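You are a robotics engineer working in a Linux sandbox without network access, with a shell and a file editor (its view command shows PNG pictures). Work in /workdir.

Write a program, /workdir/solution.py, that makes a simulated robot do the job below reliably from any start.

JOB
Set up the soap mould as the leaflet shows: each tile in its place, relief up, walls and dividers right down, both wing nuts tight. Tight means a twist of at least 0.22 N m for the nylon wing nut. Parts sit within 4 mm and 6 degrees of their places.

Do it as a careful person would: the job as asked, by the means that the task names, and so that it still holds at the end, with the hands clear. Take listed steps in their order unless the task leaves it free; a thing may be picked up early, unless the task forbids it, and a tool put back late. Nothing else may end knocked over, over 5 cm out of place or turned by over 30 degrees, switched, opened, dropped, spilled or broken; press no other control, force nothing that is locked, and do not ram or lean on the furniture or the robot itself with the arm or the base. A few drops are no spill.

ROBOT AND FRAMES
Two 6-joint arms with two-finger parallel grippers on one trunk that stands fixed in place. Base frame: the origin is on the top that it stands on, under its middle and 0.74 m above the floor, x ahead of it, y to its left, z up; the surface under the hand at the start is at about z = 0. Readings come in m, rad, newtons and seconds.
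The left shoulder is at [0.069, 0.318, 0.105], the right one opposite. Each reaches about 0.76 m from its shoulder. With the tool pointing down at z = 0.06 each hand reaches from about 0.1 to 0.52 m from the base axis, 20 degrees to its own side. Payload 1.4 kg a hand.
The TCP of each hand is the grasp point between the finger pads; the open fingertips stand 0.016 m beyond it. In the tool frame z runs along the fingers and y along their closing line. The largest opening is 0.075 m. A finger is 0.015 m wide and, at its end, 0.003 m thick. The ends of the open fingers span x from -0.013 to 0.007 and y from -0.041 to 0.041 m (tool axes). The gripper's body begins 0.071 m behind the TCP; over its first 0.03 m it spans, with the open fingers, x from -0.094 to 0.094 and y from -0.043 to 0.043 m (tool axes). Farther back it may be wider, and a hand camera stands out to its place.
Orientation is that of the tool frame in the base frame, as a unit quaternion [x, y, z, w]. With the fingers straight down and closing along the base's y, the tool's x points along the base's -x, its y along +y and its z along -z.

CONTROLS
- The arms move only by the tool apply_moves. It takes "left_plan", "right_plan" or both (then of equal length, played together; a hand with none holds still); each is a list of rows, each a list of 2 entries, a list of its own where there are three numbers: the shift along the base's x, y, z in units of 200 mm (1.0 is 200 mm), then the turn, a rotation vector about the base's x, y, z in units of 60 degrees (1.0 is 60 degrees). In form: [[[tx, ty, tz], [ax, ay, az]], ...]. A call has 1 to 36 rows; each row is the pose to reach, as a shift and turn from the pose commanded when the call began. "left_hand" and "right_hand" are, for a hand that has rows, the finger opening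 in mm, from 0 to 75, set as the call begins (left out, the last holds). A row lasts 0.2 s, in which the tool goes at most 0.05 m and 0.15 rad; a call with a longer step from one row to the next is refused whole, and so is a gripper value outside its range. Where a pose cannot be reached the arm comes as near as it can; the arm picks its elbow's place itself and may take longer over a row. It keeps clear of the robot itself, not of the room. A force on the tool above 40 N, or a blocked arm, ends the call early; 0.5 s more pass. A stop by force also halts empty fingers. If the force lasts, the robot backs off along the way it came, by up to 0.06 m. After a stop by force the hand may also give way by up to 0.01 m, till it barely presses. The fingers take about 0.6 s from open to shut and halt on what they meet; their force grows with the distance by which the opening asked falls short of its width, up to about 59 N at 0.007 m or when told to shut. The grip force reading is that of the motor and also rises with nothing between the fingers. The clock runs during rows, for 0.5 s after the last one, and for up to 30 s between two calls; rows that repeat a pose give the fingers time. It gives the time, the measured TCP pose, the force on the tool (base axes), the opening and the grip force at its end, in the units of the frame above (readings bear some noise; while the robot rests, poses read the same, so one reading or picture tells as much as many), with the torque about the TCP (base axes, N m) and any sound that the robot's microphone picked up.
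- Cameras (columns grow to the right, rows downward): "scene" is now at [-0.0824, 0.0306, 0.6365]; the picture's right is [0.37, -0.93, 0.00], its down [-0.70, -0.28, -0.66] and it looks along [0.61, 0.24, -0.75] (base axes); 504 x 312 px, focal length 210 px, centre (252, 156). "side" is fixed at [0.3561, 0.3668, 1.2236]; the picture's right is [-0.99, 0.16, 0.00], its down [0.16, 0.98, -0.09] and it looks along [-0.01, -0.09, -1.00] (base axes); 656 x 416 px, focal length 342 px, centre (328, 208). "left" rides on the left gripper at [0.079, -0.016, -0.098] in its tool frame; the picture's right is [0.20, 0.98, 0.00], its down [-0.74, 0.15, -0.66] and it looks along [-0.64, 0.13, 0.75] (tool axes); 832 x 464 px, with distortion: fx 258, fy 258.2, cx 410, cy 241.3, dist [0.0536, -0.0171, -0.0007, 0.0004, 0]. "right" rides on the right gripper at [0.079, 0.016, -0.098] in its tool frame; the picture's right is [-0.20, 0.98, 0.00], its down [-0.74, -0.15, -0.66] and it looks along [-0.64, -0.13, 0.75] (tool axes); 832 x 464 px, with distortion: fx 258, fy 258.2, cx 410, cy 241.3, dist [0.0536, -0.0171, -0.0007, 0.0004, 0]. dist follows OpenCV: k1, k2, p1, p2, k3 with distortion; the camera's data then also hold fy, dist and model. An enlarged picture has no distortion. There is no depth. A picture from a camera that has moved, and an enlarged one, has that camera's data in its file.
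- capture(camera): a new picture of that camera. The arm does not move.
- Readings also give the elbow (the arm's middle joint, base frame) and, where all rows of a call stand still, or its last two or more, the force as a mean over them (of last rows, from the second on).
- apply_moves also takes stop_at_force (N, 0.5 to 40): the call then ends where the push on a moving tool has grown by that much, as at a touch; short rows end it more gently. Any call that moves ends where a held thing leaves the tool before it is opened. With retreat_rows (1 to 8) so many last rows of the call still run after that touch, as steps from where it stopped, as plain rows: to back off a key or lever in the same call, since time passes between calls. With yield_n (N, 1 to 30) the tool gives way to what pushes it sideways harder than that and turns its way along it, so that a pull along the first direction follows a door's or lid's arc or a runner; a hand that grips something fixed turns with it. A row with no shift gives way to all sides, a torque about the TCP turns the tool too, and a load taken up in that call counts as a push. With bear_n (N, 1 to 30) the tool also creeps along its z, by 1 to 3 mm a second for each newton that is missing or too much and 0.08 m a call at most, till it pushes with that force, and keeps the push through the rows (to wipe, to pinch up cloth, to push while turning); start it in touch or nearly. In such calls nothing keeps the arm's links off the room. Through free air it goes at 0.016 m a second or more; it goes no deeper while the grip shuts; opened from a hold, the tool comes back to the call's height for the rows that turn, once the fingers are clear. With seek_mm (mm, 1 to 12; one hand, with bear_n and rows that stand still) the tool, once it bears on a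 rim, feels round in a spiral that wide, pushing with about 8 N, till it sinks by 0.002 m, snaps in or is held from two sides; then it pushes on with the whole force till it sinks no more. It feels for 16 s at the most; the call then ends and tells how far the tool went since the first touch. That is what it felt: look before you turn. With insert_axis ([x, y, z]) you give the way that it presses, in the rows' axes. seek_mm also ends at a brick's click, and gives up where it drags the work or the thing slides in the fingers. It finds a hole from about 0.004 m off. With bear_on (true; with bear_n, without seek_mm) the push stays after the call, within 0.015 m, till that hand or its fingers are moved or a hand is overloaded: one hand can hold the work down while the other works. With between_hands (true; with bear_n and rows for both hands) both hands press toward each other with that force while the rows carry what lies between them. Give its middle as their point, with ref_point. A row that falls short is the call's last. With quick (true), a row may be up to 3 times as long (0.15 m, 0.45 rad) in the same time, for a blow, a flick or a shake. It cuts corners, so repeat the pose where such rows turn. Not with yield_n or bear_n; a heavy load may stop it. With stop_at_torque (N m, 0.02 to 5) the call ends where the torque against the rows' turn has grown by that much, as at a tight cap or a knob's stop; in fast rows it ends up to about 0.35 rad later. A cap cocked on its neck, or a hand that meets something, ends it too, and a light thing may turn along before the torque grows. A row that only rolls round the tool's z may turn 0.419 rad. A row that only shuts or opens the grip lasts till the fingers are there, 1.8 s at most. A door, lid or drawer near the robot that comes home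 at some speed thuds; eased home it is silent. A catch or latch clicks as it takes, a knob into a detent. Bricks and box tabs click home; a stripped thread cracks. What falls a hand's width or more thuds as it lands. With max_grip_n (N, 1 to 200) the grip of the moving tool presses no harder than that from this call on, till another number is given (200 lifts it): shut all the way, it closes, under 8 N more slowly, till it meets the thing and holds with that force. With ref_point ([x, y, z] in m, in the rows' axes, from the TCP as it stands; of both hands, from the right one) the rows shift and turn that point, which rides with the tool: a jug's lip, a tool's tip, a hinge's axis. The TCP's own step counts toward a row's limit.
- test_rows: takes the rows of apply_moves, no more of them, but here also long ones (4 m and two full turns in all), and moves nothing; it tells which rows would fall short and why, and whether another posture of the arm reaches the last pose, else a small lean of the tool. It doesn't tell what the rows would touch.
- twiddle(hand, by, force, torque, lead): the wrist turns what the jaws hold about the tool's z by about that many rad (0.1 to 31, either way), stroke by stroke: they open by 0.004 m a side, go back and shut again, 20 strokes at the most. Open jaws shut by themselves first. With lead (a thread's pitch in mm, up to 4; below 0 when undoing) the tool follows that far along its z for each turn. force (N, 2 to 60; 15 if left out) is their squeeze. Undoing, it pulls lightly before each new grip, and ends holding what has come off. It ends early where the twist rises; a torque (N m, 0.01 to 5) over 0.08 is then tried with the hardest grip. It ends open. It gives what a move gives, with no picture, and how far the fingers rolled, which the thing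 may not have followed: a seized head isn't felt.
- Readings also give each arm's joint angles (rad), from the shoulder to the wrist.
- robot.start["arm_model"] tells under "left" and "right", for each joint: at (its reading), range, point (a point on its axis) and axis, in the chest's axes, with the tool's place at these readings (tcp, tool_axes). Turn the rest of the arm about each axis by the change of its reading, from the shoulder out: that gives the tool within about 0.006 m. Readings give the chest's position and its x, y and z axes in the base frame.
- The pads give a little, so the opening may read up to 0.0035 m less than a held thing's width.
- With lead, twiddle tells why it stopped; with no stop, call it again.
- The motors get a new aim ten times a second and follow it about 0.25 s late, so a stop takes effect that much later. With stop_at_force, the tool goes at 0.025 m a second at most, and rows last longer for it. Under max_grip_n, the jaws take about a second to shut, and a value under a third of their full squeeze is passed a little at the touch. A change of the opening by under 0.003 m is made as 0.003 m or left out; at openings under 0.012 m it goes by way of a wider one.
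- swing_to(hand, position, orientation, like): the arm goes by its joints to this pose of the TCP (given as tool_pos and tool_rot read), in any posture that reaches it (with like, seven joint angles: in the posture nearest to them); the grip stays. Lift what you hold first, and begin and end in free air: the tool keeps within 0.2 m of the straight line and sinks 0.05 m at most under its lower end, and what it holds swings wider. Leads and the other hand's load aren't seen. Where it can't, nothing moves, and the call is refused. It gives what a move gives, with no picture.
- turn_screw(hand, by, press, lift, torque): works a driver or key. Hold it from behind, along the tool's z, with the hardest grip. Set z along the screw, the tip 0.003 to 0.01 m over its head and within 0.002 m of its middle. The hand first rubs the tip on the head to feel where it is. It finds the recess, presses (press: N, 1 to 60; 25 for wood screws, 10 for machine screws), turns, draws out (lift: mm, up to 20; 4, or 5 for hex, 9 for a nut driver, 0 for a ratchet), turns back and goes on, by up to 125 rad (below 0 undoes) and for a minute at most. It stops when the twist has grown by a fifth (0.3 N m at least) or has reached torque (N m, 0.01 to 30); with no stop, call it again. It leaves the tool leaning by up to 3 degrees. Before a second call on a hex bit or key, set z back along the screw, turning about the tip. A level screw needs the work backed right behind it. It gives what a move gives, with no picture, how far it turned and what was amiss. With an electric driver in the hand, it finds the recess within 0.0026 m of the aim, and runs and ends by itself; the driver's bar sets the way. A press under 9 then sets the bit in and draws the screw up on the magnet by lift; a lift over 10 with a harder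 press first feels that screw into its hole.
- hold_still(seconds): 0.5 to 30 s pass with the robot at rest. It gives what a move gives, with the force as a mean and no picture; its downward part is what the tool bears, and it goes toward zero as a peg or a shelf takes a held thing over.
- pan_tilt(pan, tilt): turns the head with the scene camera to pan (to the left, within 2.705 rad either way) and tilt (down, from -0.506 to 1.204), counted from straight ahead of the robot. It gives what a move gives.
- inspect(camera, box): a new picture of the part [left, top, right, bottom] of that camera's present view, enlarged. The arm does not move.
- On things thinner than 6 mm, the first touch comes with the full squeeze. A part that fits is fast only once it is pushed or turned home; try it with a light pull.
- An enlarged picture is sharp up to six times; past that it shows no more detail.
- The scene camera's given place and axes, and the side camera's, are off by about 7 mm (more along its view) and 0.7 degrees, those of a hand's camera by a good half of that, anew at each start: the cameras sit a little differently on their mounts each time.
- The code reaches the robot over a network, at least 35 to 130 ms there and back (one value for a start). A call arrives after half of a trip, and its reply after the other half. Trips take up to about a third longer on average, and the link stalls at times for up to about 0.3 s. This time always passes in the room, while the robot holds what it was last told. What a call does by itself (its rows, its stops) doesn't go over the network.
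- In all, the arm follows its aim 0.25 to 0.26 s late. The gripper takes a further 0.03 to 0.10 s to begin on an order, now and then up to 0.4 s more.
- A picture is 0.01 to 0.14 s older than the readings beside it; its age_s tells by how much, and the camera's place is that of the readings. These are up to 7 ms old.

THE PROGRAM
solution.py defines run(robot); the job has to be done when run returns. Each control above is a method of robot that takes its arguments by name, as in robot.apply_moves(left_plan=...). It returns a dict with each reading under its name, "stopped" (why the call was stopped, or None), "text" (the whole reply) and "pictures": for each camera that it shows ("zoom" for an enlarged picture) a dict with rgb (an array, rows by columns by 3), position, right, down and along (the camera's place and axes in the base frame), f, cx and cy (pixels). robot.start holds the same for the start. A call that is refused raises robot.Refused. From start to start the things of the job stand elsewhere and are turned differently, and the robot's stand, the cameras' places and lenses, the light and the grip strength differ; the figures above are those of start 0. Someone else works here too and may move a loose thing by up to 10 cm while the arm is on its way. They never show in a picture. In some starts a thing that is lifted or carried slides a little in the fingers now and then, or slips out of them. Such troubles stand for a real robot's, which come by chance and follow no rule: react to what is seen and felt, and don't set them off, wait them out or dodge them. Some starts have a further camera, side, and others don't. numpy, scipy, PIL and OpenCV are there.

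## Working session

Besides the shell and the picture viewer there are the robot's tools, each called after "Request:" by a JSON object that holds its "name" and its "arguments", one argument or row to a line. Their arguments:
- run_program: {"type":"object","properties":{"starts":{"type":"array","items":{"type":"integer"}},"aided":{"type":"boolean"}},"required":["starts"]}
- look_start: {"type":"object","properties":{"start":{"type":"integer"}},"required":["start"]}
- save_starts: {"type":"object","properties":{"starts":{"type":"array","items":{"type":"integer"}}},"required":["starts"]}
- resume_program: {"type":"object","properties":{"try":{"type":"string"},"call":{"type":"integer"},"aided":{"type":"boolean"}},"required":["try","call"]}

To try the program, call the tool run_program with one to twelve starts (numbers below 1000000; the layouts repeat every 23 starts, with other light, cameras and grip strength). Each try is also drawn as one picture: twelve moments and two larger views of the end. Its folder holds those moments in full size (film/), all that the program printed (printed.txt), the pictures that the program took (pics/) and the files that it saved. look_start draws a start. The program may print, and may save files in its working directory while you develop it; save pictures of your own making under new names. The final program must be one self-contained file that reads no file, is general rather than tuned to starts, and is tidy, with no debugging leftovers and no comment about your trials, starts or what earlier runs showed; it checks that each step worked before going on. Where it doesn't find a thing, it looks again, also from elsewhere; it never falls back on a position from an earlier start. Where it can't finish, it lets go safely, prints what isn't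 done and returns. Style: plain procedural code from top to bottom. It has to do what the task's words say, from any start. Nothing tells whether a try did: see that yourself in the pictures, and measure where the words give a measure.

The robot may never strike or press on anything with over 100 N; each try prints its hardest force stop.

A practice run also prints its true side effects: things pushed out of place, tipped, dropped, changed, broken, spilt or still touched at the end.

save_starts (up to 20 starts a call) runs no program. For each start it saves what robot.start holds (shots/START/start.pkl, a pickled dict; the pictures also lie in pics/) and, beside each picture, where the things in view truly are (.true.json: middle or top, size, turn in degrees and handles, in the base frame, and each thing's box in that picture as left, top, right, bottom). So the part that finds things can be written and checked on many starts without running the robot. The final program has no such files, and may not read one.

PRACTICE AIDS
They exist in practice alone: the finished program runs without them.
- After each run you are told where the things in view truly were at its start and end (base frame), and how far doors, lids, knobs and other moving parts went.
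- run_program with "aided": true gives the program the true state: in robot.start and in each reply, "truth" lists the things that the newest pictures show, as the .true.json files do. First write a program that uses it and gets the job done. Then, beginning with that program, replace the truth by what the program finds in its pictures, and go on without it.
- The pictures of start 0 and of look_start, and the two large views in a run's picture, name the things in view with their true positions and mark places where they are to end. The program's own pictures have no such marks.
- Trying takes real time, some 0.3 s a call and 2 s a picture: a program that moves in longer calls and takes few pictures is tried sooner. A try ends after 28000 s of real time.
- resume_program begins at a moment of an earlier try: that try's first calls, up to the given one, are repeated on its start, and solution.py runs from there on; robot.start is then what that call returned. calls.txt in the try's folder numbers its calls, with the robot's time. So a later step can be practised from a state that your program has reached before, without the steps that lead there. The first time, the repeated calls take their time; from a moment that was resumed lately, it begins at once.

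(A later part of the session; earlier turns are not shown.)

```bash
cd /workdir && dev/build.sh && awk 'length>120{print FILENAME": "FNR}' src/*.py; cat src/3_vision.py
```

```text
2888 solution.py

# ---------------------------------------------------------------- fitting shapes to pictures

OPPONENT = np.array([[0.33, 0.33, 0.33], [2.5, -2.5, 0.0], [0.0, 2.0, -2.0]], np.float32)


def opponent(rgb):
    """Brightness, red against green and green against blue, on a log scale."""
    return np.log(rgb + 10).astype(np.float32) @ OPPONENT.T


def camera_pose(picture):
    R = np.array([picture["right"], picture["down"], picture["along"]]).T
    return pose(Rotation.from_matrix(R).as_matrix(), picture["position"])


def make_view(picture, body, mount):
    """A picture whose camera sits at mount on the named body."""
    return {"rgb": cv2.GaussianBlur(picture["rgb"].astype(np.float32), (0, 0), 0.6), "f": picture["f"],
            "centre": np.array([picture["cx"], picture["cy"]]) - 0.5, "size": np.array(picture["rgb"].shape[1::-1]),
            "body": body, "mount": mount, "reported": camera_pose(picture)}


def project(view, points):
    return view["centre"] + view["f"] * points[..., :2] / np.maximum(points[..., 2:], 1e-3)


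def rays_of(view, camera, uv):
    return np.c_[(uv - view["centre"]) / view["f"], np.ones(len(uv))] @ camera[:3, :3].T


def sample(image, uv):
    flat = uv.reshape(-1, 2).astype(np.float32)
    padded = np.vstack([flat, np.zeros((1024 - len(flat) % 1024, 2), np.float32)]).reshape(-1, 1024, 2)
    out = cv2.remap(image, padded, None, cv2.INTER_LINEAR, borderMode=cv2.BORDER_REPLICATE)
    return out.reshape(-1, *image.shape[2:])[:len(flat)].reshape(uv.shape[:-1] + image.shape[2:])


def cast(origin, rays, placed):
    """The first hit of each ray: its depth, material and surface normal. placed holds (name, shape, pose)."""
    depth = np.where(rays[:, 2] < -1e-6, -origin[2] / np.minimum(rays[:, 2], -1e-6), 9.0)
    material = np.where(depth < 2, MATERIALS.index("table"), MATERIALS.index("room"))
    normal = np.tile([0.0, 0.0, 1.0], (len(rays), 1))
    depth = depth * 1.1 + 0.01
    for _, solid, T in placed:
        o, d = (origin - T[:3, 3]) @ T[:3, :3], rays @ T[:3, :3] + 1e-12
        a, b = (solid["box"][0] - 1e-4 - o) / d, (solid["box"][1] + 1e-4 - o) / d
        near = np.nonzero(np.maximum(np.minimum(a, b).max(1), 0) < np.maximum(a, b).min(1))[0]
        for faces, m in zip(solid["planes"], solid["material"] if len(near) else []):
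            slope = faces[:, :3] @ d[near].T + 1e-15
            t = -(faces[:, :3] @ o + faces[:, 3])[:, None] / slope
            t_in = np.where(slope < 0, t, -9)
            enter = t_in.max(0)
            hit = (enter < np.where(slope > 0, t, 9).min(0)) & (enter > 0) & (enter < depth[near])
            k = near[hit]
            depth[k], material[k], normal[k] = enter[hit], m, faces[t_in[:, hit].argmax(0), :3] @ T[:3, :3].T
    return depth, material, normal


def visible_edges(view, scene, poses, wanted, spacing):
    """Edge points of the wanted bodies that show in a view, each with the colour step expected across it.

    scene holds (name of a body, shape, the shape's pose on that body)."""
    camera, scene = poses[view["body"]] @ view["mount"], scene + view.get("only here", [])
    placed = [(name, solid, poses[name] @ local) for name, solid, local in scene]
    found = [np.zeros((0, 9))]
    for k, (name, solid, T) in enumerate(placed):
        if name in wanted and set(solid["material"]) != {MATERIALS.index("unknown")}:
            M = inv(camera) @ T
            points = apply(M, solid["points"])
            uv = project(view, points)
            step = project(view, points + solid["tangents"] @ M[:3, :3].T) - uv
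            length = norm(step) + 1e-9
            keep = np.nonzero((points[:, 2] > 0.02) & (uv > 4).all(1) & (uv < view["size"] - 5).all(1))[0]
            keep = keep[np.diff(np.floor(np.cumsum(length[keep]) / spacing), prepend=0) > 0]
            found.append(np.c_[np.full(len(keep), k), apply(scene[k][2], solid["points"][keep]), uv[keep],
                               step[keep, ::-1] * [1, -1] / length[keep, None], points[keep, 2]])
    found = np.vstack(found)
    found = found[cast(camera[:3, 3], rays_of(view, camera, found[:, 4:6]), placed)[0] > found[:, 8] - 0.0008]
    uv, across, n = found[:, 4:6], found[:, 6:8], len(found)
    depth, material, normal = cast(camera[:3, 3], rays_of(view, camera, np.vstack([uv - across, uv + across])), placed)
    up = normal[:, 2]
    colour = opponent(ALBEDO[material] * (0.52 + 0.48 * up * np.abs(up).clip(0.5) * np.where(up > 0, 1, 0.4))[:, None])
    change, known = colour[n:] - colour[:n], material != MATERIALS.index("unknown")
    black = material == MATERIALS.index("black")
    keep = (norm(change) > 0.2) & known[:n] & known[n:] & ~(black[:n] & black[n:])
    keep &= np.minimum(depth[:n], depth[n:]) > found[:, 8] - 0.012
    found = found[keep]
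    return {"body": np.array([scene[int(k)][0] for k in found[:, 0]], str), "point": found[:, 1:4],
            "uv": found[:, 4:6], "across": found[:, 6:8], "change": change[keep]}


def by_shade_alone(edges):
    """Which edges part two faces of much the same hue, so that it depends on the light how they show."""
    return norm(edges["change"][:, 1:]) < 0.35


def edge_candidates(view, edges, reach):
    """Up to three places along each edge's normal where the picture changes in the expected way, and how well."""
    t = np.arange(-int(reach) - 3, int(reach) + 4)
    across = edges["across"]
    line = edges["uv"][:, None] + t[None, :, None] * across[:, None]
    profile = sum(sample(view["rgb"], line + k * (across[:, None, ::-1] * [1, -1])) for k in (-1.5, 0, 1.5)) / 3
    colour = opponent(profile)
    step = colour[:, 4:] - colour[:, :-4] + colour[:, 3:-1] - colour[:, 1:-3]
    size = norm(edges["change"])[:, None]
    agree = np.einsum("ntc,nc->nt", step, edges["change"] / size)
    quality = np.clip(agree / 1.8 / np.minimum(size, 0.9), 0, 1) * np.clip(1.5 * agree / (norm(step) + 1e-6), 0, 1)
    quality = np.maximum(quality, by_shade_alone(edges)[:, None] * np.clip(norm(step) - 0.15, 0, 0.25))
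    slope = norm(profile[:, 3:-1] - profile[:, 1:-3])
    a, b, c = slope[:, :-2], slope[:, 1:-1], slope[:, 2:]
    quality = np.where((b >= a) & (b > c) & (b > 4) & (quality[:, 1:-1] > 0.12), quality[:, 1:-1], 0)
    at = t[3:-3] + 0.5 * (a - c) / np.minimum(a - 2 * b + c, -1e-6) + (edges["uv"] * across).sum(1, keepdims=True)
    best = np.argsort(-quality, axis=1)[:, :3]
    return np.take_along_axis(at, best, 1), np.take_along_axis(quality, best, 1)


def edge_points(edges, poses):
    world = np.zeros_like(edges["point"])
    for name in set(edges["body"]):
        k = edges["body"] == name
        world[k] = apply(poses[name], edges["point"][k])
    return world


def edge_residuals(view, edges, poses, free, width):
    """Each edge point's gap (pixels) to its best candidate, its weight, and how the free bodies change the gap."""
    camera = poses[view["body"]] @ view["mount"]
    world, across = edge_points(edges, poses), edges["across"]
    points = apply(inv(camera), world)
    gaps = (project(view, points) * across).sum(1, keepdims=True) - edges["at"]
    merit = edges["quality"] * np.clip(1 - (gaps / width) ** 2, 0, 1) ** 2
    best = merit.argmax(1)[:, None]
    push = view["f"] / points[:, 2:] * np.c_[across, -(across * points[:, :2]).sum(1) / points[:, 2]] @ camera[:3, :3].T
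    J = np.zeros((len(gaps), 6 * len(free)))
    for i, name in enumerate(free):
        sign = (edges["body"] == name) - float(view["body"] == name)
        k = np.nonzero(sign)[0]
        J[k, 6 * i:6 * i + 6] = sign[k, None] * np.c_[push[k], np.cross(world[k] - poses[name][:3, 3], push[k])]
    return np.take_along_axis(gaps, best, 1)[:, 0], np.take_along_axis(merit, best, 1)[:, 0], J


def prior(body, parent, nominal, mm, degrees, frame=None):
    """Says that a body lies at nominal on its parent, give or take a shift and a turn in a frame on that parent."""
    sigma = np.r_[np.broadcast_to(mm, 3) / 1000, np.radians(np.broadcast_to(degrees, 3))]
    return {"body": body, "parent": parent, "nominal": nominal, "sigma": sigma,
            "frame": pose(p=nominal[:3, 3]) if frame is None else frame}


def lever(arm_of_lever):
    """Takes a shift and turn to the shift and turn of a point that lies so far off."""
    L = np.eye(6)
    L[:3, 3:] = np.cross(arm_of_lever, np.eye(3))
    return L


def prior_terms(priors, poses, free):
    H, g = 1e-6 * np.eye(6 * len(free)), np.zeros(6 * len(free))
    for p in priors:
        T, P = poses[p["body"]], poses[p["parent"]] if p["parent"] else np.eye(4)
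        frame = P @ p["frame"]
        A = np.kron(np.eye(2), frame[:3, :3].T) / p["sigma"][:, None] @ lever(frame[:3, 3] - (P @ p["nominal"])[:3, 3])
        J = np.zeros((6, 6 * len(free)))
        J[:, 6 * free.index(p["body"]):][:, :6] = A
        if p["parent"] in free:
            J[:, 6 * free.index(p["parent"]):][:, :6] = -A @ lever(T[:3, 3] - P[:3, 3])
        H += J.T @ J
        g += J.T @ A @ offset(T, P @ p["nominal"])
    return H, g


def fit(views, scene, poses, priors, wanted, reaches=(8, 4, 3), spacing=5.0):
    """Moves the bodies that have a prior till the wanted edges meet the pictures' edges.

    Gives the poses, each wanted body's number of edge points and share found, and each moved body's covariance."""
    poses, free = dict(poses), [p["body"] for p in priors]
    for reach in reaches:
        seen = [(view, visible_edges(view, scene, poses, wanted, spacing)) for view in views]
        seen = [(view, edges) for view, edges in seen if len(edges["uv"])]
        for view, edges in seen:
            edges["at"], edges["quality"] = edge_candidates(view, edges, reach)
        for width in np.linspace(1.6, 0.6, 4) * reach:
            H, g = prior_terms(priors, poses, free)
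            for view, edges in seen:
                gap, weight, J = edge_residuals(view, edges, poses, free, width)
                weight = weight / max(width / 2.5, 1) ** 2
                H += J.T @ (J * weight[:, None])
                g += J.T @ (gap * weight)
            for name, d in zip(free, -np.linalg.solve(H, g).reshape(-1, 6)):
                poses[name] = nudged(poses[name], d)
    tally = {name: np.zeros(3) for name in wanted}
    for view, edges in seen:
        gap, weight, _ = edge_residuals(view, edges, poses, [], 2.5)
        worth = np.where(by_shade_alone(edges), 1, 2.5)
        for name, good, value in zip(edges["body"], (weight > 0.1) & (np.abs(gap) < 1.3), worth):
            tally[name] += good * value, value, 1
    covariance = np.linalg.inv(H)
    return {"poses": poses, "share": {name: found / (expected + 4) for name, (found, expected, _) in tally.items()},
            "count": {name: int(count) for name, (_, _, count) in tally.items()},
            "covariance": {name: covariance[6 * i:6 * i + 6, 6 * i:6 * i + 6] for i, name in enumerate(free)}}


def gradient_maps(view, blur):
    if blur not in view.setdefault("maps", {}):
        scale = max(blur / 1.5, 1)
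        colour = opponent(cv2.resize(view["rgb"], None, fx=1 / scale, fy=1 / scale, interpolation=cv2.INTER_AREA))
        g = np.stack([cv2.Sobel(colour, cv2.CV_32F, 1, 0), cv2.Sobel(colour, cv2.CV_32F, 0, 1)]) / 4
        g /= np.sqrt((g ** 2).sum((0, 3), keepdims=True) + 0.25 ** 2)
        view["maps"][blur] = [cv2.GaussianBlur(half, (0, 0), min(blur / scale, 1.2)) for half in g], scale
    return view["maps"][blur]


def search(views, scene, poses, moved, wanted, mm, degrees, frame=None):
    """A coarse search: moves some bodies together, by about so much in the given frame, to where the edges fit best."""
    rng = np.random.default_rng(0)
    frame = pose(p=poses[moved[0]][:3, 3]) if frame is None else frame
    axes, centre = frame[:3, :3], frame[:3, 3]
    spread = np.r_[np.broadcast_to(mm, 3) / 1000, np.radians(np.broadcast_to(degrees, 3))]
    seen = []
    for view in views:
        edges = visible_edges(view, scene, poses, wanted, 6.0)
        k = np.nonzero(np.isin(edges["body"], moved) != (view["body"] in moved))[0]
        k = rng.permutation(k)[:260 // len(views)]
        if len(k):
            way = edges["change"][k] / norm(edges["change"][k])[:, None]
            seen.append((view, edge_points(edges, poses)[k] - centre, edges["across"][k], way))
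    if not seen:
        return dict(poses)

    def places(d, view, points):
        R, moves = rot(d[:, 3:] @ axes.T), d[:, None, :3] @ axes.T
        camera = poses[view["body"]] @ view["mount"]
        points = (points - moves) @ R if view["body"] in moved else points @ R.transpose(0, 2, 1) + moves
        return project(view, (points + centre - camera[:3, 3]) @ camera[:3, :3])

    d = np.vstack([np.zeros(6), rng.normal(size=(1200, 6)) * spread])
    stray = max(np.median(norm(places(d[:50], view, points) - places(d[:1], view, points)))
                for view, points, _, _ in seen)
    for blur in [b for b in (12, 8, 5, 3) if b < stray / 2.2] + [2, 1.5]:
        score = -0.004 * ((d / (spread + 1e-9)) ** 2).sum(1) * sum(len(points) for _, points, _, _ in seen)
        for view, points, across, way in seen:
            (gx, gy), scale = gradient_maps(view, blur)
            uv = places(d, view, points)
            at = (uv + 0.5) / scale - 0.5
            answer = ((sample(gx, at) * across[:, :1] + sample(gy, at) * across[:, 1:]) * way).sum(2)
            score += (np.maximum(answer, -0.05) * ((uv > 0) & (uv < view["size"])).all(2)).sum(1)
        best = d[np.argsort(-score)[:20]]
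        step = spread * min(0.45, blur / stray) * rng.uniform(0.3, 1.3, (600, 1))
        d = np.vstack([best, np.repeat(best, 30, 0) + rng.normal(size=(600, 6)) * step])
    M = pose(p=axes @ best[0, :3]) @ turned(np.eye(4), rot(axes @ best[0, 3:]), centre)
    return {name: M @ T if name in moved else T for name, T in poses.items()}
```

Request:
{"name": "run_program", "arguments": {
  "starts": [134,135,136,137,138,139]
}}

```text
start 134: the program ran to its end; ended at 1685 s after 932 calls; force stops 0; side effects: none; picture: runs/064_start134/film.png
truly, at the start (base frame, m): mould base middle [0.326, 0.229, 0.047], turned -91.0 degrees; flower tile middle [0.312, 0.007, 0.007], turned -28.0 degrees; sun tile middle [0.548, -0.047, 0.007], turned -1.0 degrees; leaf tile middle [0.373, -0.127, 0.007], turned 6.0 degrees; leaf tile middle [0.517, 0.051, 0.007], turned -71.0 degrees; sun tile middle [0.418, -0.056, 0.007], turned -10.0 degrees; flower tile middle [0.529, -0.17, 0.007], turned 57.0 degrees; long divider middle [0.393, 0.508, 0.03], turned -2.0 degrees; side wall middle [0.341, 0.411, 0.025], turned -2.0 degrees; end block middle [0.293, -0.115, 0.025], turned 14.0 degrees; short divider middle [0.324, 0.558, 0.03], turned -2.0 degrees; clamp cleat middle [0.347, 0.726, 0.012], turned -179.0 degrees; side wall middle [0.428, 0.457, 0.025], turned 4.0 degrees; end block middle [0.154, 0.042, 0.025], turned 97.0 degrees; short divider middle [0.464, 0.554, 0.03], turned -2.0 degrees; clamp cleat middle [0.474, 0.677, 0.012], turned 39.0 degrees
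truly, at the end (base frame, m): mould base middle [0.326, 0.23, 0.047], turned -91.0 degrees; flower tile middle [0.3, 0.303, 0.025], turned -91.0 degrees; sun tile middle [0.352, 0.229, 0.025], turned 89.0 degrees; leaf tile middle [0.298, 0.157, 0.025], turned 89.0 degrees; leaf tile middle [0.354, 0.302, 0.025], turned 89.0 degrees; sun tile middle [0.3, 0.23, 0.025], turned -91.0 degrees; flower tile middle [0.351, 0.156, 0.025], turned 89.0 degrees; long divider middle [0.327, 0.229, 0.043], turned 89.0 degrees; side wall middle [0.267, 0.23, 0.043], turned 89.0 degrees; end block middle [0.324, 0.107, 0.043], turned -91.0 degrees; short divider middle [0.326, 0.192, 0.043], turned -1.0 degrees; clamp cleat middle [0.324, 0.106, 0.07], turned 89.0 degrees; side wall middle [0.385, 0.229, 0.043], turned -91.0 degrees; end block middle [0.328, 0.352, 0.043], turned 89.0 degrees; short divider middle [0.327, 0.265, 0.043], turned 0.0 degrees; clamp cleat middle [0.328, 0.352, 0.07], turned -91.0 degrees
Setback: the cleat is not where it was seen
  return _methods._mean(a, axis=axis, dtype=dtype,
  ret = um.true_divide(
The mould is set up.

start 135: the program ran to its end; ended at 1378 s after 801 calls; force stops 0; side effects: none; picture: runs/064_start135/film.png
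truly, at the start (base frame, m): mould base middle [0.336, 0.113, 0.047], turned -92.0 degrees; flower tile middle [0.252, -0.147, 0.007], turned 68.0 degrees; sun tile middle [0.523, -0.21, 0.007], turned 7.0 degrees; leaf tile middle [0.429, -0.24, 0.007], turned 178.0 degrees; leaf tile middle [0.503, -0.029, 0.007], turned 27.0 degrees; sun tile middle [0.406, -0.16, 0.007], turned -25.0 degrees; flower tile middle [0.619, -0.145, 0.007], turned 170.0 degrees; long divider middle [0.353, 0.422, 0.03], turned 0.0 degrees; side wall middle [0.314, 0.295, 0.025], turned 2.0 degrees; end block middle [0.39, -0.401, 0.025], turned 57.0 degrees; short divider middle [0.283, 0.47, 0.03], turned 0.0 degrees; clamp cleat middle [0.23, 0.601, 0.012], turned 110.0 degrees; side wall middle [0.406, 0.344, 0.025], turned -3.0 degrees; end block middle [0.121, -0.082, 0.025], turned -34.0 degrees; short divider middle [0.423, 0.469, 0.03], turned 0.0 degrees; clamp cleat middle [0.438, 0.54, 0.012], turned -90.0 degrees
truly, at the end (base frame, m): mould base middle [0.335, 0.113, 0.047], turned -92.0 degrees; flower tile middle [0.359, 0.039, 0.025], turned 88.0 degrees; sun tile middle [0.362, 0.112, 0.025], turned -91.0 degrees; leaf tile middle [0.306, 0.041, 0.025], turned -92.0 degrees; leaf tile middle [0.364, 0.186, 0.025], turned 88.0 degrees; sun tile middle [0.308, 0.115, 0.025], turned 88.0 degrees; flower tile middle [0.311, 0.187, 0.025], turned -92.0 degrees; long divider middle [0.35, 0.434, 0.03], turned -1.0 degrees; side wall middle [0.276, 0.115, 0.043], turned 88.0 degrees; end block middle [0.33, -0.009, 0.043], turned -91.0 degrees; short divider middle [0.331, 0.347, 0.004], turned 2.0 degrees; clamp cleat middle [0.23, 0.601, 0.012], turned 110.0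 degrees; side wall middle [0.394, 0.111, 0.043], turned -92.0 degrees; end block middle [0.34, 0.236, 0.043], turned 88.0 degrees; short divider middle [0.398, 0.296, 0.002], turned -8.0 degrees; clamp cleat middle [0.438, 0.54, 0.012], turned -90.0 degrees
Setback: the long divider or the mould is not where it should be
Setback: the long divider or the mould is not where it should be
Setback: no way is found to take the next part
Setback: the long divider or the mould is not where it should be
Setback: the long divider or the mould is not where it should be
Setback: no way is found to take the next part
Setback: no way is found to take the next part
Setback: no way is found to take the next part
Setback: no way is found to take the next part
Setback: no way is found to take the next part
Setback: no way is found to take the next part
Not done: long divider 1 is not in place; short divider 1 is not in place; short divider 2 is not in place; cleat 1 is not in place; cleat 2 is not in place; nut 1 is not in place; nut 2 is not in place

start 136: the program ran to its end; ended at 1627 s after 959 calls; force stops 0; side effects: none; picture: runs/064_start136/film.png
truly, at the start (base frame, m): mould base middle [0.219, 0.131, 0.047], turned 96.0 degrees; flower tile middle [0.409, -0.057, 0.007], turned -5.0 degrees; sun tile middle [0.593, -0.139, 0.007], turned -2.0 degrees; leaf tile middle [0.382, -0.239, 0.007], turned -20.0 degrees; leaf tile middle [0.515, -0.053, 0.007], turned -14.0 degrees; sun tile middle [0.495, -0.141, 0.007], turned 157.0 degrees; flower tile middle [0.45, -0.331, 0.007], turned 169.0 degrees; long divider middle [0.395, 0.429, 0.03], turned -2.0 degrees; side wall middle [0.393, 0.326, 0.025], turned -1.0 degrees; end block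 middle [0.201, -0.206, 0.025], turned 62.0 degrees; short divider middle [0.326, 0.479, 0.03], turned -2.0 degrees; clamp cleat middle [0.169, 0.519, 0.012], turned -91.0 degrees; side wall middle [0.408, 0.38, 0.025], turned -1.0 degrees; end block middle [0.323, -0.115, 0.025], turned 167.0 degrees; short divider middle [0.466, 0.475, 0.03], turned -2.0 degrees; clamp cleat middle [0.485, 0.556, 0.012], turned -72.0 degrees
truly, at the end (base frame, m): mould base middle [0.219, 0.131, 0.047], turned 96.0 degrees; flower tile middle [0.184, 0.201, 0.025], turned -84.0 degrees; sun tile middle [0.245, 0.134, 0.025], turned -84.0 degrees; leaf tile middle [0.2, 0.055, 0.025], turned 96.0 degrees; leaf tile middle [0.237, 0.206, 0.025], turned 96.0 degrees; sun tile middle [0.192, 0.128, 0.025], turned -84.0 degrees; flower tile middle [0.253, 0.061, 0.025], turned -84.0 degrees; long divider middle [0.219, 0.131, 0.043], turned -84.0 degrees; side wall middle [0.277, 0.137, 0.043], turned -84.0 degrees; end block middle [0.206, 0.253, 0.043], turned 96.0 degrees; short divider middle [0.223, 0.094, 0.043], turned 6.0 degrees; clamp cleat middle [0.205, 0.253, 0.07], turned -84.0 degrees; side wall middle [0.16, 0.124, 0.043], turned 96.0 degrees; end block middle [0.231, 0.008, 0.043], turned -84.0 degrees; short divider middle [0.216, 0.167, 0.043], turned 7.0 degrees; clamp cleat middle [0.231, 0.008, 0.07], turned -84.0 degrees
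The mould is set up.

start 137: the program ran to its end; ended at 1741 s after 1007 calls; force stops 0; side effects: none; picture: runs/064_start137/film.png
truly, at the start (base frame, m): mould base middle [0.289, 0.016, 0.047], turned -175.0 degrees; flower tile middle [0.313, -0.158, 0.007], turned -130.0 degrees; sun tile middle [0.527, -0.254, 0.007], turned -26.0 degrees; leaf tile middle [0.339, -0.344, 0.007], turned 0.0 degrees; leaf tile middle [0.476, -0.132, 0.007], turned -111.0 degrees; sun tile middle [0.299, -0.247, 0.007], turned 15.0 degrees; flower tile middle [0.631, -0.262, 0.007], turned -24.0 degrees; long divider middle [0.359, 0.329, 0.03], turned 4.0 degrees; side wall middle [0.322, 0.168, 0.025], turned 3.0 degrees; end block middle [0.291, -0.534, 0.025], turned 128.0 degrees; short divider middle [0.286, 0.372, 0.03], turned 4.0 degrees; clamp cleat middle [0.273, 0.494, 0.012], turned -83.0 degrees; side wall middle [0.293, 0.249, 0.025], turned 16.0 degrees; end block middle [0.441, -0.51, 0.025], turned 61.0 degrees; short divider middle [0.426, 0.381, 0.03], turned 4.0 degrees; clamp cleat middle [0.483, 0.456, 0.012], turned -82.0 degrees
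truly, at the end (base frame, m): mould base middle [0.289, 0.015, 0.047], turned -174.0 degrees; flower tile middle [0.219, -0.018, 0.025], turned -174.0 degrees; sun tile middle [0.286, 0.041, 0.025], turned 6.0 degrees; leaf tile middle [0.213, 0.034, 0.025], turned 6.0 degrees; leaf tile middle [0.364, -0.004, 0.025], turned -174.0 degrees; sun tile middle [0.291, -0.011, 0.025], turned 6.0 degrees; flower tile middle [0.359, 0.049, 0.025], turned -174.0 degrees; long divider middle [0.288, 0.015, 0.043], turned 6.0 degrees; side wall middle [0.283, 0.073, 0.043], turned 6.0 degrees; end block middle [0.411, 0.028, 0.043], turned 6.0 degrees; short divider middle [0.324, 0.018, 0.043], turned -84.0 degrees; clamp cleat middle [0.167, 0.002, 0.07], turned -174.0 degrees; side wall middle [0.294, -0.043, 0.043], turned -174.0 degrees; end block middle [0.166, 0.002, 0.043], turned -174.0 degrees; short divider middle [0.251, 0.012, 0.043], turned -84.0 degrees; clamp cleat middle [0.41, 0.028, 0.07], turned -172.0 degrees
Setback: the fingers do not get around the flower
Setback: the right hand meets something while lining up
Setback: the fingers do not get around the flower
The mould is set up.

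start 138: the program ran to its end; ended at 1611 s after 944 calls; force stops 0; side effects: none; picture: runs/064_start138/film.png
truly, at the start (base frame, m): mould base middle [0.321, 0.231, 0.047], turned -87.0 degrees; flower tile middle [0.439, -0.014, 0.007], turned -93.0 degrees; sun tile middle [0.609, -0.058, 0.007], turned -65.0 degrees; leaf tile middle [0.464, -0.178, 0.007], turned -37.0 degrees; leaf tile middle [0.515, 0.02, 0.007], turned 0.0 degrees; sun tile middle [0.315, -0.1, 0.007], turned 68.0 degrees; flower tile middle [0.701, -0.074, 0.007], turned -86.0 degrees; long divider middle [0.358, 0.537, 0.03], turned 7.0 degrees; side wall middle [0.364, 0.433, 0.025], turned -3.0 degrees; end block middle [0.217, -0.037, 0.025], turned -50.0 degrees; short divider middle [0.283, 0.576, 0.03], turned 7.0 degrees; clamp cleat middle [0.222, 0.73, 0.012], turned 141.0 degrees; side wall middle [0.338, 0.481, 0.025], turned 1.0 degrees; end block middle [0.346, -0.297, 0.025], turned -26.0 degrees; short divider middle [0.422, 0.593, 0.03], turned 7.0 degrees; clamp cleat middle [0.444, 0.707, 0.012], turned 11.0 degrees
truly, at the end (base frame, m): mould base middle [0.321, 0.231, 0.047], turned -88.0 degrees; flower tile middle [0.291, 0.304, 0.025], turned 92.0 degrees; sun tile middle [0.347, 0.232, 0.025], turned -88.0 degrees; leaf tile middle [0.297, 0.157, 0.025], turned 92.0 degrees; leaf tile middle [0.344, 0.305, 0.025], turned 92.0 degrees; sun tile middle [0.294, 0.23, 0.025], turned 92.0 degrees; flower tile middle [0.35, 0.159, 0.025], turned -87.0 degrees; long divider middle [0.321, 0.231, 0.043], turned 92.0 degrees; side wall middle [0.379, 0.233, 0.043], turned -88.0 degrees; end block middle [0.316, 0.354, 0.043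], turned 93.0 degrees; short divider middle [0.322, 0.194, 0.043], turned 2.0 degrees; clamp cleat middle [0.325, 0.109, 0.07], turned 92.0 degrees; side wall middle [0.262, 0.229, 0.043], turned 92.0 degrees; end block middle [0.325, 0.109, 0.043], turned -87.0 degrees; short divider middle [0.32, 0.267, 0.043], turned 2.0 degrees; clamp cleat middle [0.316, 0.353, 0.07], turned -88.0 degrees
The mould is set up.

start 139: the program ran to its end; ended at 1483 s after 854 calls; force stops 0; side effects: none; picture: runs/064_start139/film.png
truly, at the start (base frame, m): mould base middle [0.266, -0.021, 0.047], turned 166.0 degrees; flower tile middle [0.415, -0.18, 0.007], turned 0.0 degrees; sun tile middle [0.522, -0.286, 0.007], turned 20.0 degrees; leaf tile middle [0.416, -0.323, 0.007], turned 109.0 degrees; leaf tile middle [0.497, -0.169, 0.007], turned 0.0 degrees; sun tile middle [0.259, -0.216, 0.007], turned -121.0 degrees; flower tile middle [0.62, -0.212, 0.007], turned 4.0 degrees; long divider middle [0.281, 0.316, 0.03], turned 4.0 degrees; side wall middle [0.344, 0.208, 0.025], turned -177.0 degrees; end block middle [0.24, -0.327, 0.025], turned -163.0 degrees; short divider middle [0.208, 0.359, 0.03], turned 4.0 degrees; clamp cleat middle [0.215, 0.453, 0.012], turned -114.0 degrees; side wall middle [0.344, 0.261, 0.025], turned -1.0 degrees; end block middle [0.314, -0.414, 0.025], turned -10.0 degrees; short divider middle [0.348, 0.369, 0.03], turned 4.0 degrees; clamp cleat middle [0.469, 0.544, 0.012], turned -34.0 degrees
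truly, at the end (base frame, m): mould base middle [0.266, -0.021, 0.047], turned 166.0 degrees; flower tile middle [0.188, -0.029, 0.025], turned -14.0 degrees; sun tile middle [0.259, -0.047, 0.025], turned -14.0 degrees; leaf tile middle [0.201, 0.022, 0.025], turned 166.0 degrees; leaf tile middle [0.33, -0.064, 0.025], turned -14.0 degrees; sun tile middle [0.272, 0.005, 0.025], turned 166.0 degrees; flower tile middle [0.343, -0.013, 0.025], turned -13.0 degrees; long divider middle [0.266, -0.022, 0.043], turned -14.0 degrees; side wall middle [0.251, -0.078, 0.043], turned 166.0 degrees; end block middle [0.386, -0.051, 0.043], turned -14.0 degrees; short divider middle [0.3, -0.031, 0.043], turned 76.0 degrees; clamp cleat middle [0.145, 0.008, 0.07], turned -14.0 degrees; side wall middle [0.279, 0.035, 0.043], turned -14.0 degrees; end block middle [0.146, 0.008, 0.043], turned 166.0 degrees; short divider middle [0.23, -0.014, 0.043], turned -104.0 degrees; clamp cleat middle [0.384, -0.051, 0.07], turned 166.0 degrees
The mould is set up.
```

```bash
cd /workdir; grep -n '!!!!' runs/064*/trace.txt | cut -c1-200; ls runs/064_start135 | tr '\n' ' '; cat dev/tr.sh
```

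```text
runs/064_start134/trace.txt:356:484 !!!! the cleat is not where it was seen
runs/064_start135/trace.txt:297:405 !!!! the long divider or the mould is not where it should be
runs/064_start135/trace.txt:309:421 !!!! the long divider or the mould is not where it should be
runs/064_start135/trace.txt:339:478 !!!! no way is found to take the next part
runs/064_start135/trace.txt:380:550 !!!! the long divider or the mould is not where it should be
runs/064_start135/trace.txt:406:575 !!!! the long divider or the mould is not where it should be
runs/064_start135/trace.txt:440:633 !!!! no way is found to take the next part
runs/064_start135/trace.txt:456:666 !!!! no way is found to take the next part
runs/064_start135/trace.txt:472:699 !!!! no way is found to take the next part
runs/064_start135/trace.txt:488:733 !!!! no way is found to take the next part
runs/064_start135/trace.txt:504:766 !!!! no way is found to take the next part
runs/064_start135/trace.txt:520:800 !!!! no way is found to take the next part
runs/064_start137/trace.txt:166:200 !!!! the fingers do not get around the flower
runs/064_start137/trace.txt:202:228 !!!! the right hand meets something while lining up
runs/064_start137/trace.txt:242:261 !!!! the fingers do not get around the flower
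calls.txt film film.png fit_0027_anchored.jpg fit_0027_find_group.jpg fit_0031_fingertips_seen.jpg fit_0034_anchored.jpg fit_0036_anchored.jpg fit_0038_anchored.jpg fit_0040_anchored.jpg fit_0042_anchored.jpg fit_0044_anchored.jpg fit_0046_anchored.jpg fit_0048_anchored.jpg fit_0050_anchored.jpg fit_0054_fingertips_seen.jpg fit_0057_anchored.jpg fit_0059_anchored.jpg fit_0061_anchored.jpg fit_0063_anchored.jpg fit_0065_anchored.jpg fit_0067_anchored.jpg fit_0069_anchored.jpg fit_0071_anchored.jpg fit_0073_anchored.jpg fit_0075_sight.jpg fit_0084_locate.jpg fit_0099_locate.jpg fit_0101_sight.jpg fit_0108_locate.jpg fit_0114_locate.jpg fit_0119_locate.jpg fit_0130_locate.jpg fit_0132_sight.jpg fit_0140_locate.jpg fit_0157_locate.jpg fit_0159_sight.jpg fit_0169_locate.jpg fit_0182_locate.jpg fit_0184_sight.jpg fit_0199_locate.jpg fit_0210_locate.jpg fit_0212_sight.jpg fit_0224_locate.jpg fit_0236_locate.jpg fit_0239_sight.jpg fit_0248_locate.jpg fit_0256_locate.jpg fit_0266_locate.jpg fit_0275_locate.jpg fit_0281_locate.jpg fit_0283_sight.jpg fit_0291_locate.jpg fit_0298_locate.jpg fit_0303_locate.jpg fit_0312_locate.jpg fit_0318_locate.jpg fit_0321_sight.jpg fit_0330_locate.jpg fit_0344_locate.jpg fit_0347_sight.jpg fit_0360_sight.jpg fit_0367_locate.jpg fit_0382_locate.jpg fit_0385_sight.jpg fit_0395_locate.jpg fit_0405_locate.jpg fit_0417_find_group.jpg fit_0421_locate.jpg fit_0432_find_group.jpg fit_0452_find_group.jpg fit_0465_guess_head.jpg fit_0470_guess_left.jpg fit_0474_guess_left.jpg fit_0478_guess_left.jpg fit_0489_find_group.jpg fit_0502_guess_head.jpg fit_0507_guess_left.jpg fit_0509_sight.jpg fit_0511_sight.jpg fit_0525_locate.jpg fit_0534_locate.jpg fit_0538_locate.jpg fit_0543_locate.jpg fit_0550_locate.jpg fit_0562_find_group.jpg fit_0562_guess_head.jpg fit_0566_guess_head.jpg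 fit_0566_guess_right.jpg fit_0570_guess_right.jpg fit_0575_locate.jpg fit_0586_find_group.jpg fit_0586_guess_head.jpg fit_0590_guess_right.jpg fit_0611_find_group.jpg fit_0624_guess_head.jpg fit_0629_guess_left.jpg fit_0633_guess_left.jpg fit_0644_find_group.jpg fit_0657_guess_head.jpg fit_0662_guess_left.jpg fit_0666_guess_left.jpg fit_0677_find_group.jpg fit_0690_guess_head.jpg fit_0695_guess_left.jpg fit_0699_guess_left.jpg fit_0710_find_group.jpg fit_0723_guess_head.jpg fit_0728_guess_left.jpg fit_0733_guess_right.jpg fit_0744_find_group.jpg fit_0757_guess_head.jpg fit_0762_guess_left.jpg fit_0766_guess_left.jpg fit_0777_find_group.jpg fit_0790_guess_head.jpg fit_0795_guess_left.jpg fit_0800_guess_right.jpg guess_0465_long.pkl guess_0470_long.pkl guess_0474_long.pkl guess_0478_long.pkl guess_0502_long.pkl guess_0507_long.pkl guess_0562_shor.pkl guess_0566_shor.pkl guess_0570_shor.pkl guess_0586_shor.pkl guess_0590_shor.pkl guess_0624_long.pkl guess_0629_long.pkl guess_0633_long.pkl guess_0657_long.pkl guess_0662_long.pkl guess_0666_long.pkl guess_0690_long.pkl guess_0695_long.pkl guess_0699_long.pkl guess_0723_long.pkl guess_0728_long.pkl guess_0733_long.pkl guess_0757_long.pkl guess_0762_long.pkl guess_0766_long.pkl guess_0790_long.pkl guess_0795_long.pkl guess_0800_long.pkl pics printed.txt solution.py state_0073.pkl state_0099.pkl state_0130.pkl state_0157.pkl state_0182.pkl state_0210.pkl state_0236.pkl state_0281.pkl state_0318.pkl state_0344.pkl state_0358.pkl state_0382.pkl state_0405.pkl state_0417.pkl state_0421.pkl state_0432.pkl state_0439.pkl state_0478.pkl state_0507.pkl state_0509.pkl state_0550.pkl state_0570.pkl state_0575.pkl state_0590.pkl state_0598.pkl state_0633.pkl state_0666.pkl state_0699.pkl state_0733.pkl state_0766.pkl state_0800.pkl state_0801.pkl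 trace.txt #!/bin/bash
# tr.sh RUN [from] [lines] [width] : compact trace
grep -v '^ *File\|^ *[~^]' /workdir/runs/$1*/trace.txt | awk -v a=${2:-0} '$1>=a' | sed 's/fit locate/loc/; s/ [0-9.]*\/[0-9]* \[[-0-9. ]*\] |/ |/' | cut -c1-${4:-150} | head -${3:-80}
```

View /workdir/runs/064_start135/film.png

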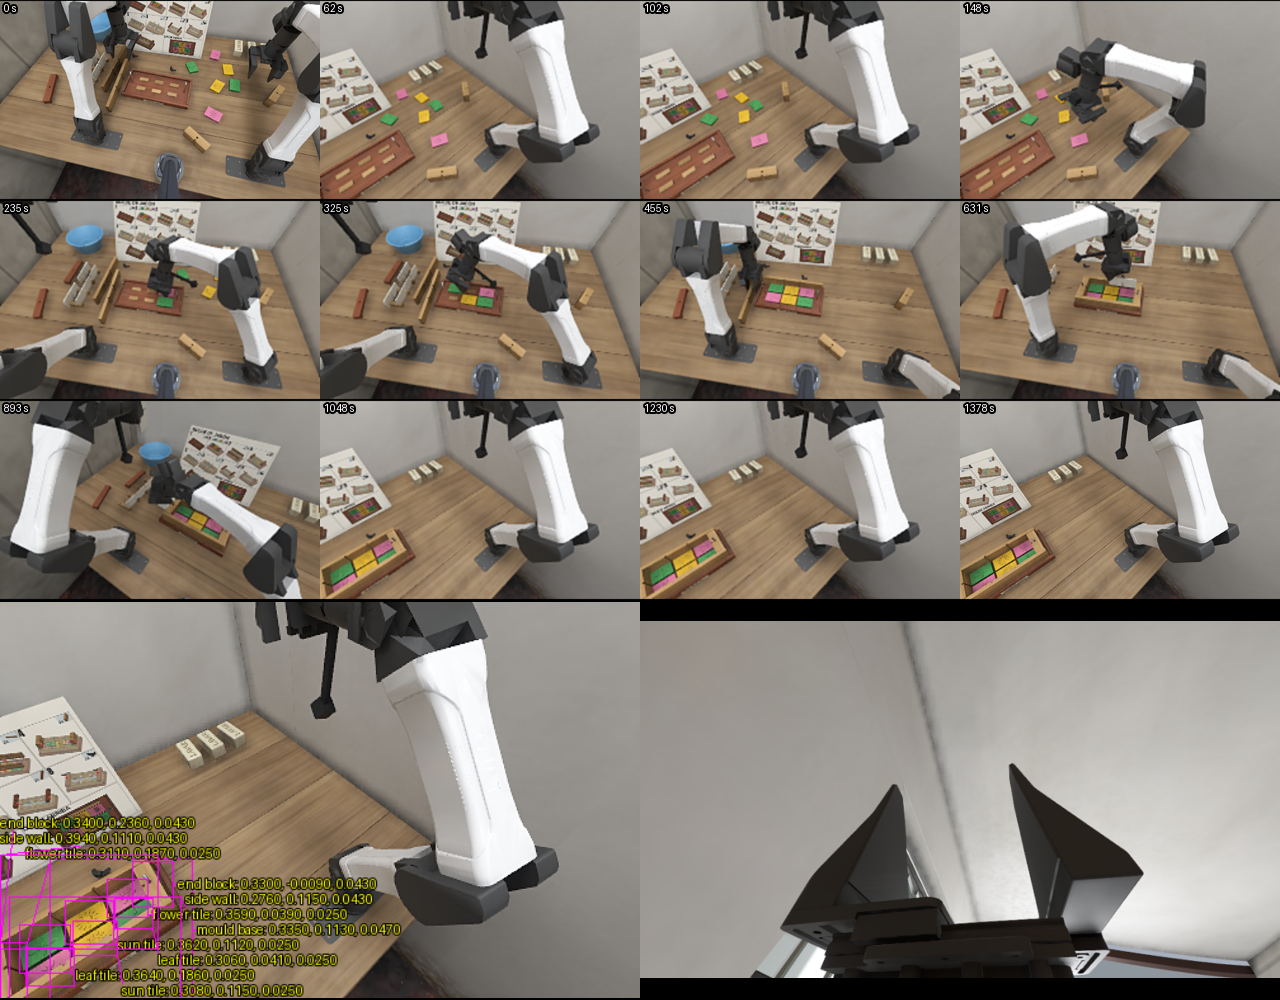

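```bash
cd /workdir && head -30 runs/064_start135/trace.txt | cut -c1-220; sed -n 275,345p runs/064_start135/trace.txt | cut -c1-220
```

```text
0 ==== prepare t=0 real=0 placed=0 110MB
27 survey 4 views base:0.87[337 106 0]
27 fit anchored x1 head 0.89/592 [-3.8 -5.4 -5.7 0.3 -0.5 0.3]
27 fit anchored x1 head 0.95/526 [-7.3 0.5 -4.7 0.1 -0.6 -0.2]
27 fit anchored x1 head 0.90/513 [-0.6 -3.3 -5.5 0.2 -0.2 0.2]
27 fit anchored x1 head 0.90/591 [-2.7 -5.7 -6.4 0.3 -0.5 0.4]
27 solve_calibration head [0.2 0.3 0.2 0.5] dq[0. 0. 0. 0. 0. 0.] stand[-2.8 0.8 -2.3 0. 0. -0.1] mount[3.2 4. 5.9 0.2 0.1 -0.1]
27 map_clutter [784. -544.]
27 survey 4 views leaf 1:0.97[499 -38 0] sun 1:0.96[400 -167 0] flower 1:0.97[246 -152 0] leaf 2:0.96[422 -248 0] sun 2:0.94[517 -219 0] flower 2:0.95[613 -154 0] wall 1:0.90[314 289 0] wall 2:0.89[407 337 0] block 1:0.9
27 fit find_group x2 head 0.44/477 [0.2 -0.4 -0.2 -0.1 0. -0.1] | rack 0.39/199 [-0.2 3.2 0. 0. 0. 0.5] | long divider 1 0.09/143 [-6.1 2.8 -0.1 0. 0.4 0.2] | short divider 1 0.95/62 [1.4 2.3 0.1 0.9 -0.3 -0.5] | short d
27 find_group rack 0.44377045388951314
27 fit find_group x2 head 0.77/739 [-0.1 0. 0.1 0. 0. 0. ] | long divider 1 0.75/123 [11. 1.8 0.4 1.3 -1.9 -1. ] | short divider 1 0.79/150 [-14.4 2.9 -0.4 1.8 -0.5 -0.2] | short divider 2 0.52/113 [1.2 1.7 0.1 2.3 0. 0.
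27 find_group rack 0.7697328822820741
27 fit find_group x2 head 0.37/480 [0.3 -0.5 -0.1 -0.1 0. -0.1] | rack 0.39/186 [-4.4 2.5 0. 0. 0. 0.7] | long divider 1 0.74/123 [8. 1.8 0.4 1.6 -2.2 -1.6] | short divider 1 0.03/112 [-9.1 5. -0.1 -0.6 -1.3 1.9] | short
27 find_group rack 0
27 fit find_group x1 head 0.74/726 [-0.4 0.1 0. 0. 0.1 0.1] | rack 0.62/361 [-11. -2.1 0. 0. -0.1 0.5] | long divider 1 0.86/229 [-12.6 0. -0.7 2. 1.7 1.7] | short divider 1 0.93/73 [-9.9 -0.5 -0.2 1.7 -1.1 -0.1] | short
27 find_group rack 0.7439760957229745
27 fit anchored x1 head 0.90/1507 [-1. 1.3 0.4 -0.1 0. 0. ]
27 fit anchored x1 head 0.90/1466 [0.4 0.6 0.6 0. 0.1 -0.1]
27 fit anchored x1 head 0.91/705 [-1.5 -0.2 -1. 0. -0.1 0.1]
27 fit anchored x1 head 0.90/850 [-0.5 2.1 0. -0.2 0. -0.1]
27 solve_calibration head [0.2 0.4 0.5 0.2] dq[0. 0. 0. 0. 0. 0.] stand[-4.2 0.8 -1.9 -0.1 0.1 0. ] mount[3.4 2.8 5.7 0.1 0.1 -0.1]
27 map_clutter [780. -544.]
28 set_jaws left 20.0 -> 19.9 0.1 at [289.8 347.5 462.4] F[0 0 0] lag[1 -1 -1]
30 set_jaws left 75.0 -> 74.8 0.0 at [289.8 347.2 461.9] F[-1 0 -1] lag[1 0 -1]
31 fit fingertips_seen x1 camera 0.88/296 [2.4 1.5 0. -0.3 0.2 -0.1]
31 fingertips_seen [-2.6 -10.9 140.9]
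31 solve_calibration left [] dq[0. 0. 0. 0. 0. 0.] stand[0. 0. 0. 0. 0. 0.] mount[2.8 2.1 0.2 0. 0. 0. ]
34 fit anchored x1 left 0.88/1531 [0.4 -1.2 -0.1 0.2 0.3 0.2]
34 solve_calibration left [0.1] dq[1.1 0.2 0. 0.4 0.3 -1.5] stand[2.3 -0.1 0.5 0.2 -0.2 -0.5] mount[2.8 2.1 0.2 0. 0. 0. ]
375 lower [0.1 -0.6 -1.3 0. -0.2 -0.3] z 62.7 F[0 -1 0] lag[0 1 -3]
375 wall_faces [52.4 -52.3]
375 misfit block [1. 5.9] [0.6 0.3 5.7 0.2 0. -0.3]
377 lower [-0.1 0.3 0.9 0. -0.1 -0.1] z 55.9 F[1 0 4] lag[0 1 -7]
377 wall_faces [52.4 -52.3]
377 misfit block [0.4 -1. ] [-0.2 0. -1.1 0.1 0. -0.1]
379 set_jaws right 48.0 -> 47.6 0.1 at [323.3 -15.8 56.2] F[0 0 0] lag[0 0 1]
382 fit locate x1 right 0.84/1564 [0.6 -0.2 -0.1 0. 0. 0. ] | block 1 0.86/139 [0.4 0.1 -0.3 0. 0.3 0.1]
382 misfit block [0.8 -0.2] [-0.4 -0.1 -0.3 0. -0.3 0.1]
382 ==== next_move t=590 real=554 placed=10 427MB
382 plan_move long divider 1 left g22 seat cost 1.2 [333 106 17]
385 fit sight x2 left 0.68/198 [0. 0. -0.8 0. 0. 0. ] | long divider 1 0.71/198 [-1.2 0.4 0.8 0.6 2.6 0.4]
387 line_up [0.1 -0.6 -1.6 -0.1 0.1 -0.1] F[1 0 0] lag[-1 -1 -3]
388 reach [0.5 0.6 2.1 0. -0.1 -0.1] F[0 1 1] lag[-2 -1 -5] q[-4.8 3.6 16.7 9.7 15.2 -4.3]
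389 reach [0. -0.2 -0.2 0. -0.1 -0.1] F[0 0 0] lag[-2 -1 -5] q[-4.8 3.6 16.8 9.6 15.2 -4.3]
390 set_jaws left 0.0 -> 3.0 59.4 at [368.1 463.2 47.9] F[-2 0 4] lag[-1 -1 -5]
395 fit locate x4 left 0.81/2420 [0.8 0. 0.3 0.3 0. 0. ] | long divider 1 0.39/386 [1.1 -0.3 1.6 -1.7 1.3 -2.8]
395 misfit long divider [5.4 78.5] [2.9 -2.7 76.8 -0.5 0.8 0.8]
401 line_up [-0.3 -0.2 0. 0. 0.2 -0.1] F[0 1 0] lag[0 1 -4]
402 lower [0.1 0.1 0.2 0. 0. -0.1] z 105.7 F[0 1 1] lag[-1 1 -4]
405 fit locate x4 left 0.80/2523 [0.3 -0.5 0.3 -0.2 0.3 -0.1] | long divider 1 0.38/377 [0.7 -0.5 -0.3 -0.9 1.2 -1.4]
405 locate SETBACK the long divider or the mould is not where it should be
405 !!!! the long divider or the mould is not where it should be
405 ==== take_stock t=626 real=588 placed=10 427MB
417 fit find_group x1 head 0.88/2340 [0. 0. -0.3 0. 0. 0. ] | block 1 0.92/123 [0. 0.1 -0.3 0. 0. 0.6]
417 find_group base 0.878186586120392
417 out_of_place []
417 out_of_place []
417 survey 2 views 
417 out_of_place []
417 ==== next_move t=640 real=606 placed=10 427MB
417 plan_move long divider 1 left g22 seat cost 0.6 [331 106 18]
421 fit locate x4 left 0.77/2221 [0.6 -0.1 0.8 0.3 -0.1 0. ] | long divider 1 0.37/369 [0.4 -0.3 0. -0.6 0.5 -0.7]
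421 locate SETBACK the long divider or the mould is not where it should be
421 !!!! the long divider or the mould is not where it should be
421 ==== take_stock t=648 real=618 placed=10 427MB
432 fit find_group x1 head 0.88/2354 [-0.1 0. -0.3 0. 0. 0. ] | block 1 0.93/125 [0. 0.1 -0.3 0. 0. 0.6]
432 find_group base 0.8814065400298464
432 out_of_place []
432 out_of_place []
432 survey 2 views 
432 out_of_place []
432 ==== next_move t=661 real=633 placed=10 427MB
432 plan_move long divider 1 left g22 rough cost 2.2 [350 319 0]
435 line_up [1.5 -0.5 0.7 0. -0.1 0. ] F[0 -1 2] lag[-2 -2 -5]
436 lower [-0.4 -0.5 2.1 -0.1 0.1 0. ] z 43.6 F[0 0 6] lag[-1 -2 -7]
438 set_jaws left 22.0 -> 22.0 0.1 at [349.3 320.3 44.1] F[0 0 0] lag[0 0 0]
439 ==== take_stock t=676 real=646 placed=10 427MB
452 fit find_group x1 head 0.88/2330 [0. 0. -0.3 0. 0. 0. ] | block 1 0.92/124 [0. 0.1 -0.4 0.1 0. 0.6]
452 find_group base 0.8755316112181936
452 out_of_place []
452 out_of_place []
465 survey 4 views long divider 1:0.61[354 465 5]
465 best_guess long divider 1 head 7 0.46 [352 468 5] up[-3. -2. 100.] yaw -179 1s
465 fit guess_head x40 
470 best_guess long divider 1 left 4 0.47 [348 463 6] up[0. -2. 100.] yaw 179 1s
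470 fit guess_left x7 
474 best_guess long divider 1 left 8 0.36 [357 467 47] up[1. 0. -100.] yaw 179 3s
474 fit guess_left x15 
478 best_guess long divider 1 left 8 0.21 [470 95 113] up[-99. 15. 2.] yaw -117 2s
478 fit guess_left x16 
478 out_of_place []
478 ==== next_move t=752 real=711 placed=10 427MB
478 plan_move None
478 !!!! no way is found to take the next part
478 ==== take_stock t=752 real=711 placed=10 427MB
489 fit find_group x1 head 0.88/2334 [0. 0. -0.3 0. 0. 0. ] | block 1 0.92/123 [0. 0.2 -0.4 0.1 0. 0.6]
489 find_group base 0.881858416433768
489 out_of_place []
489 out_of_place []
502 survey 4 views long divider 1:0.63[353 466 5]
```

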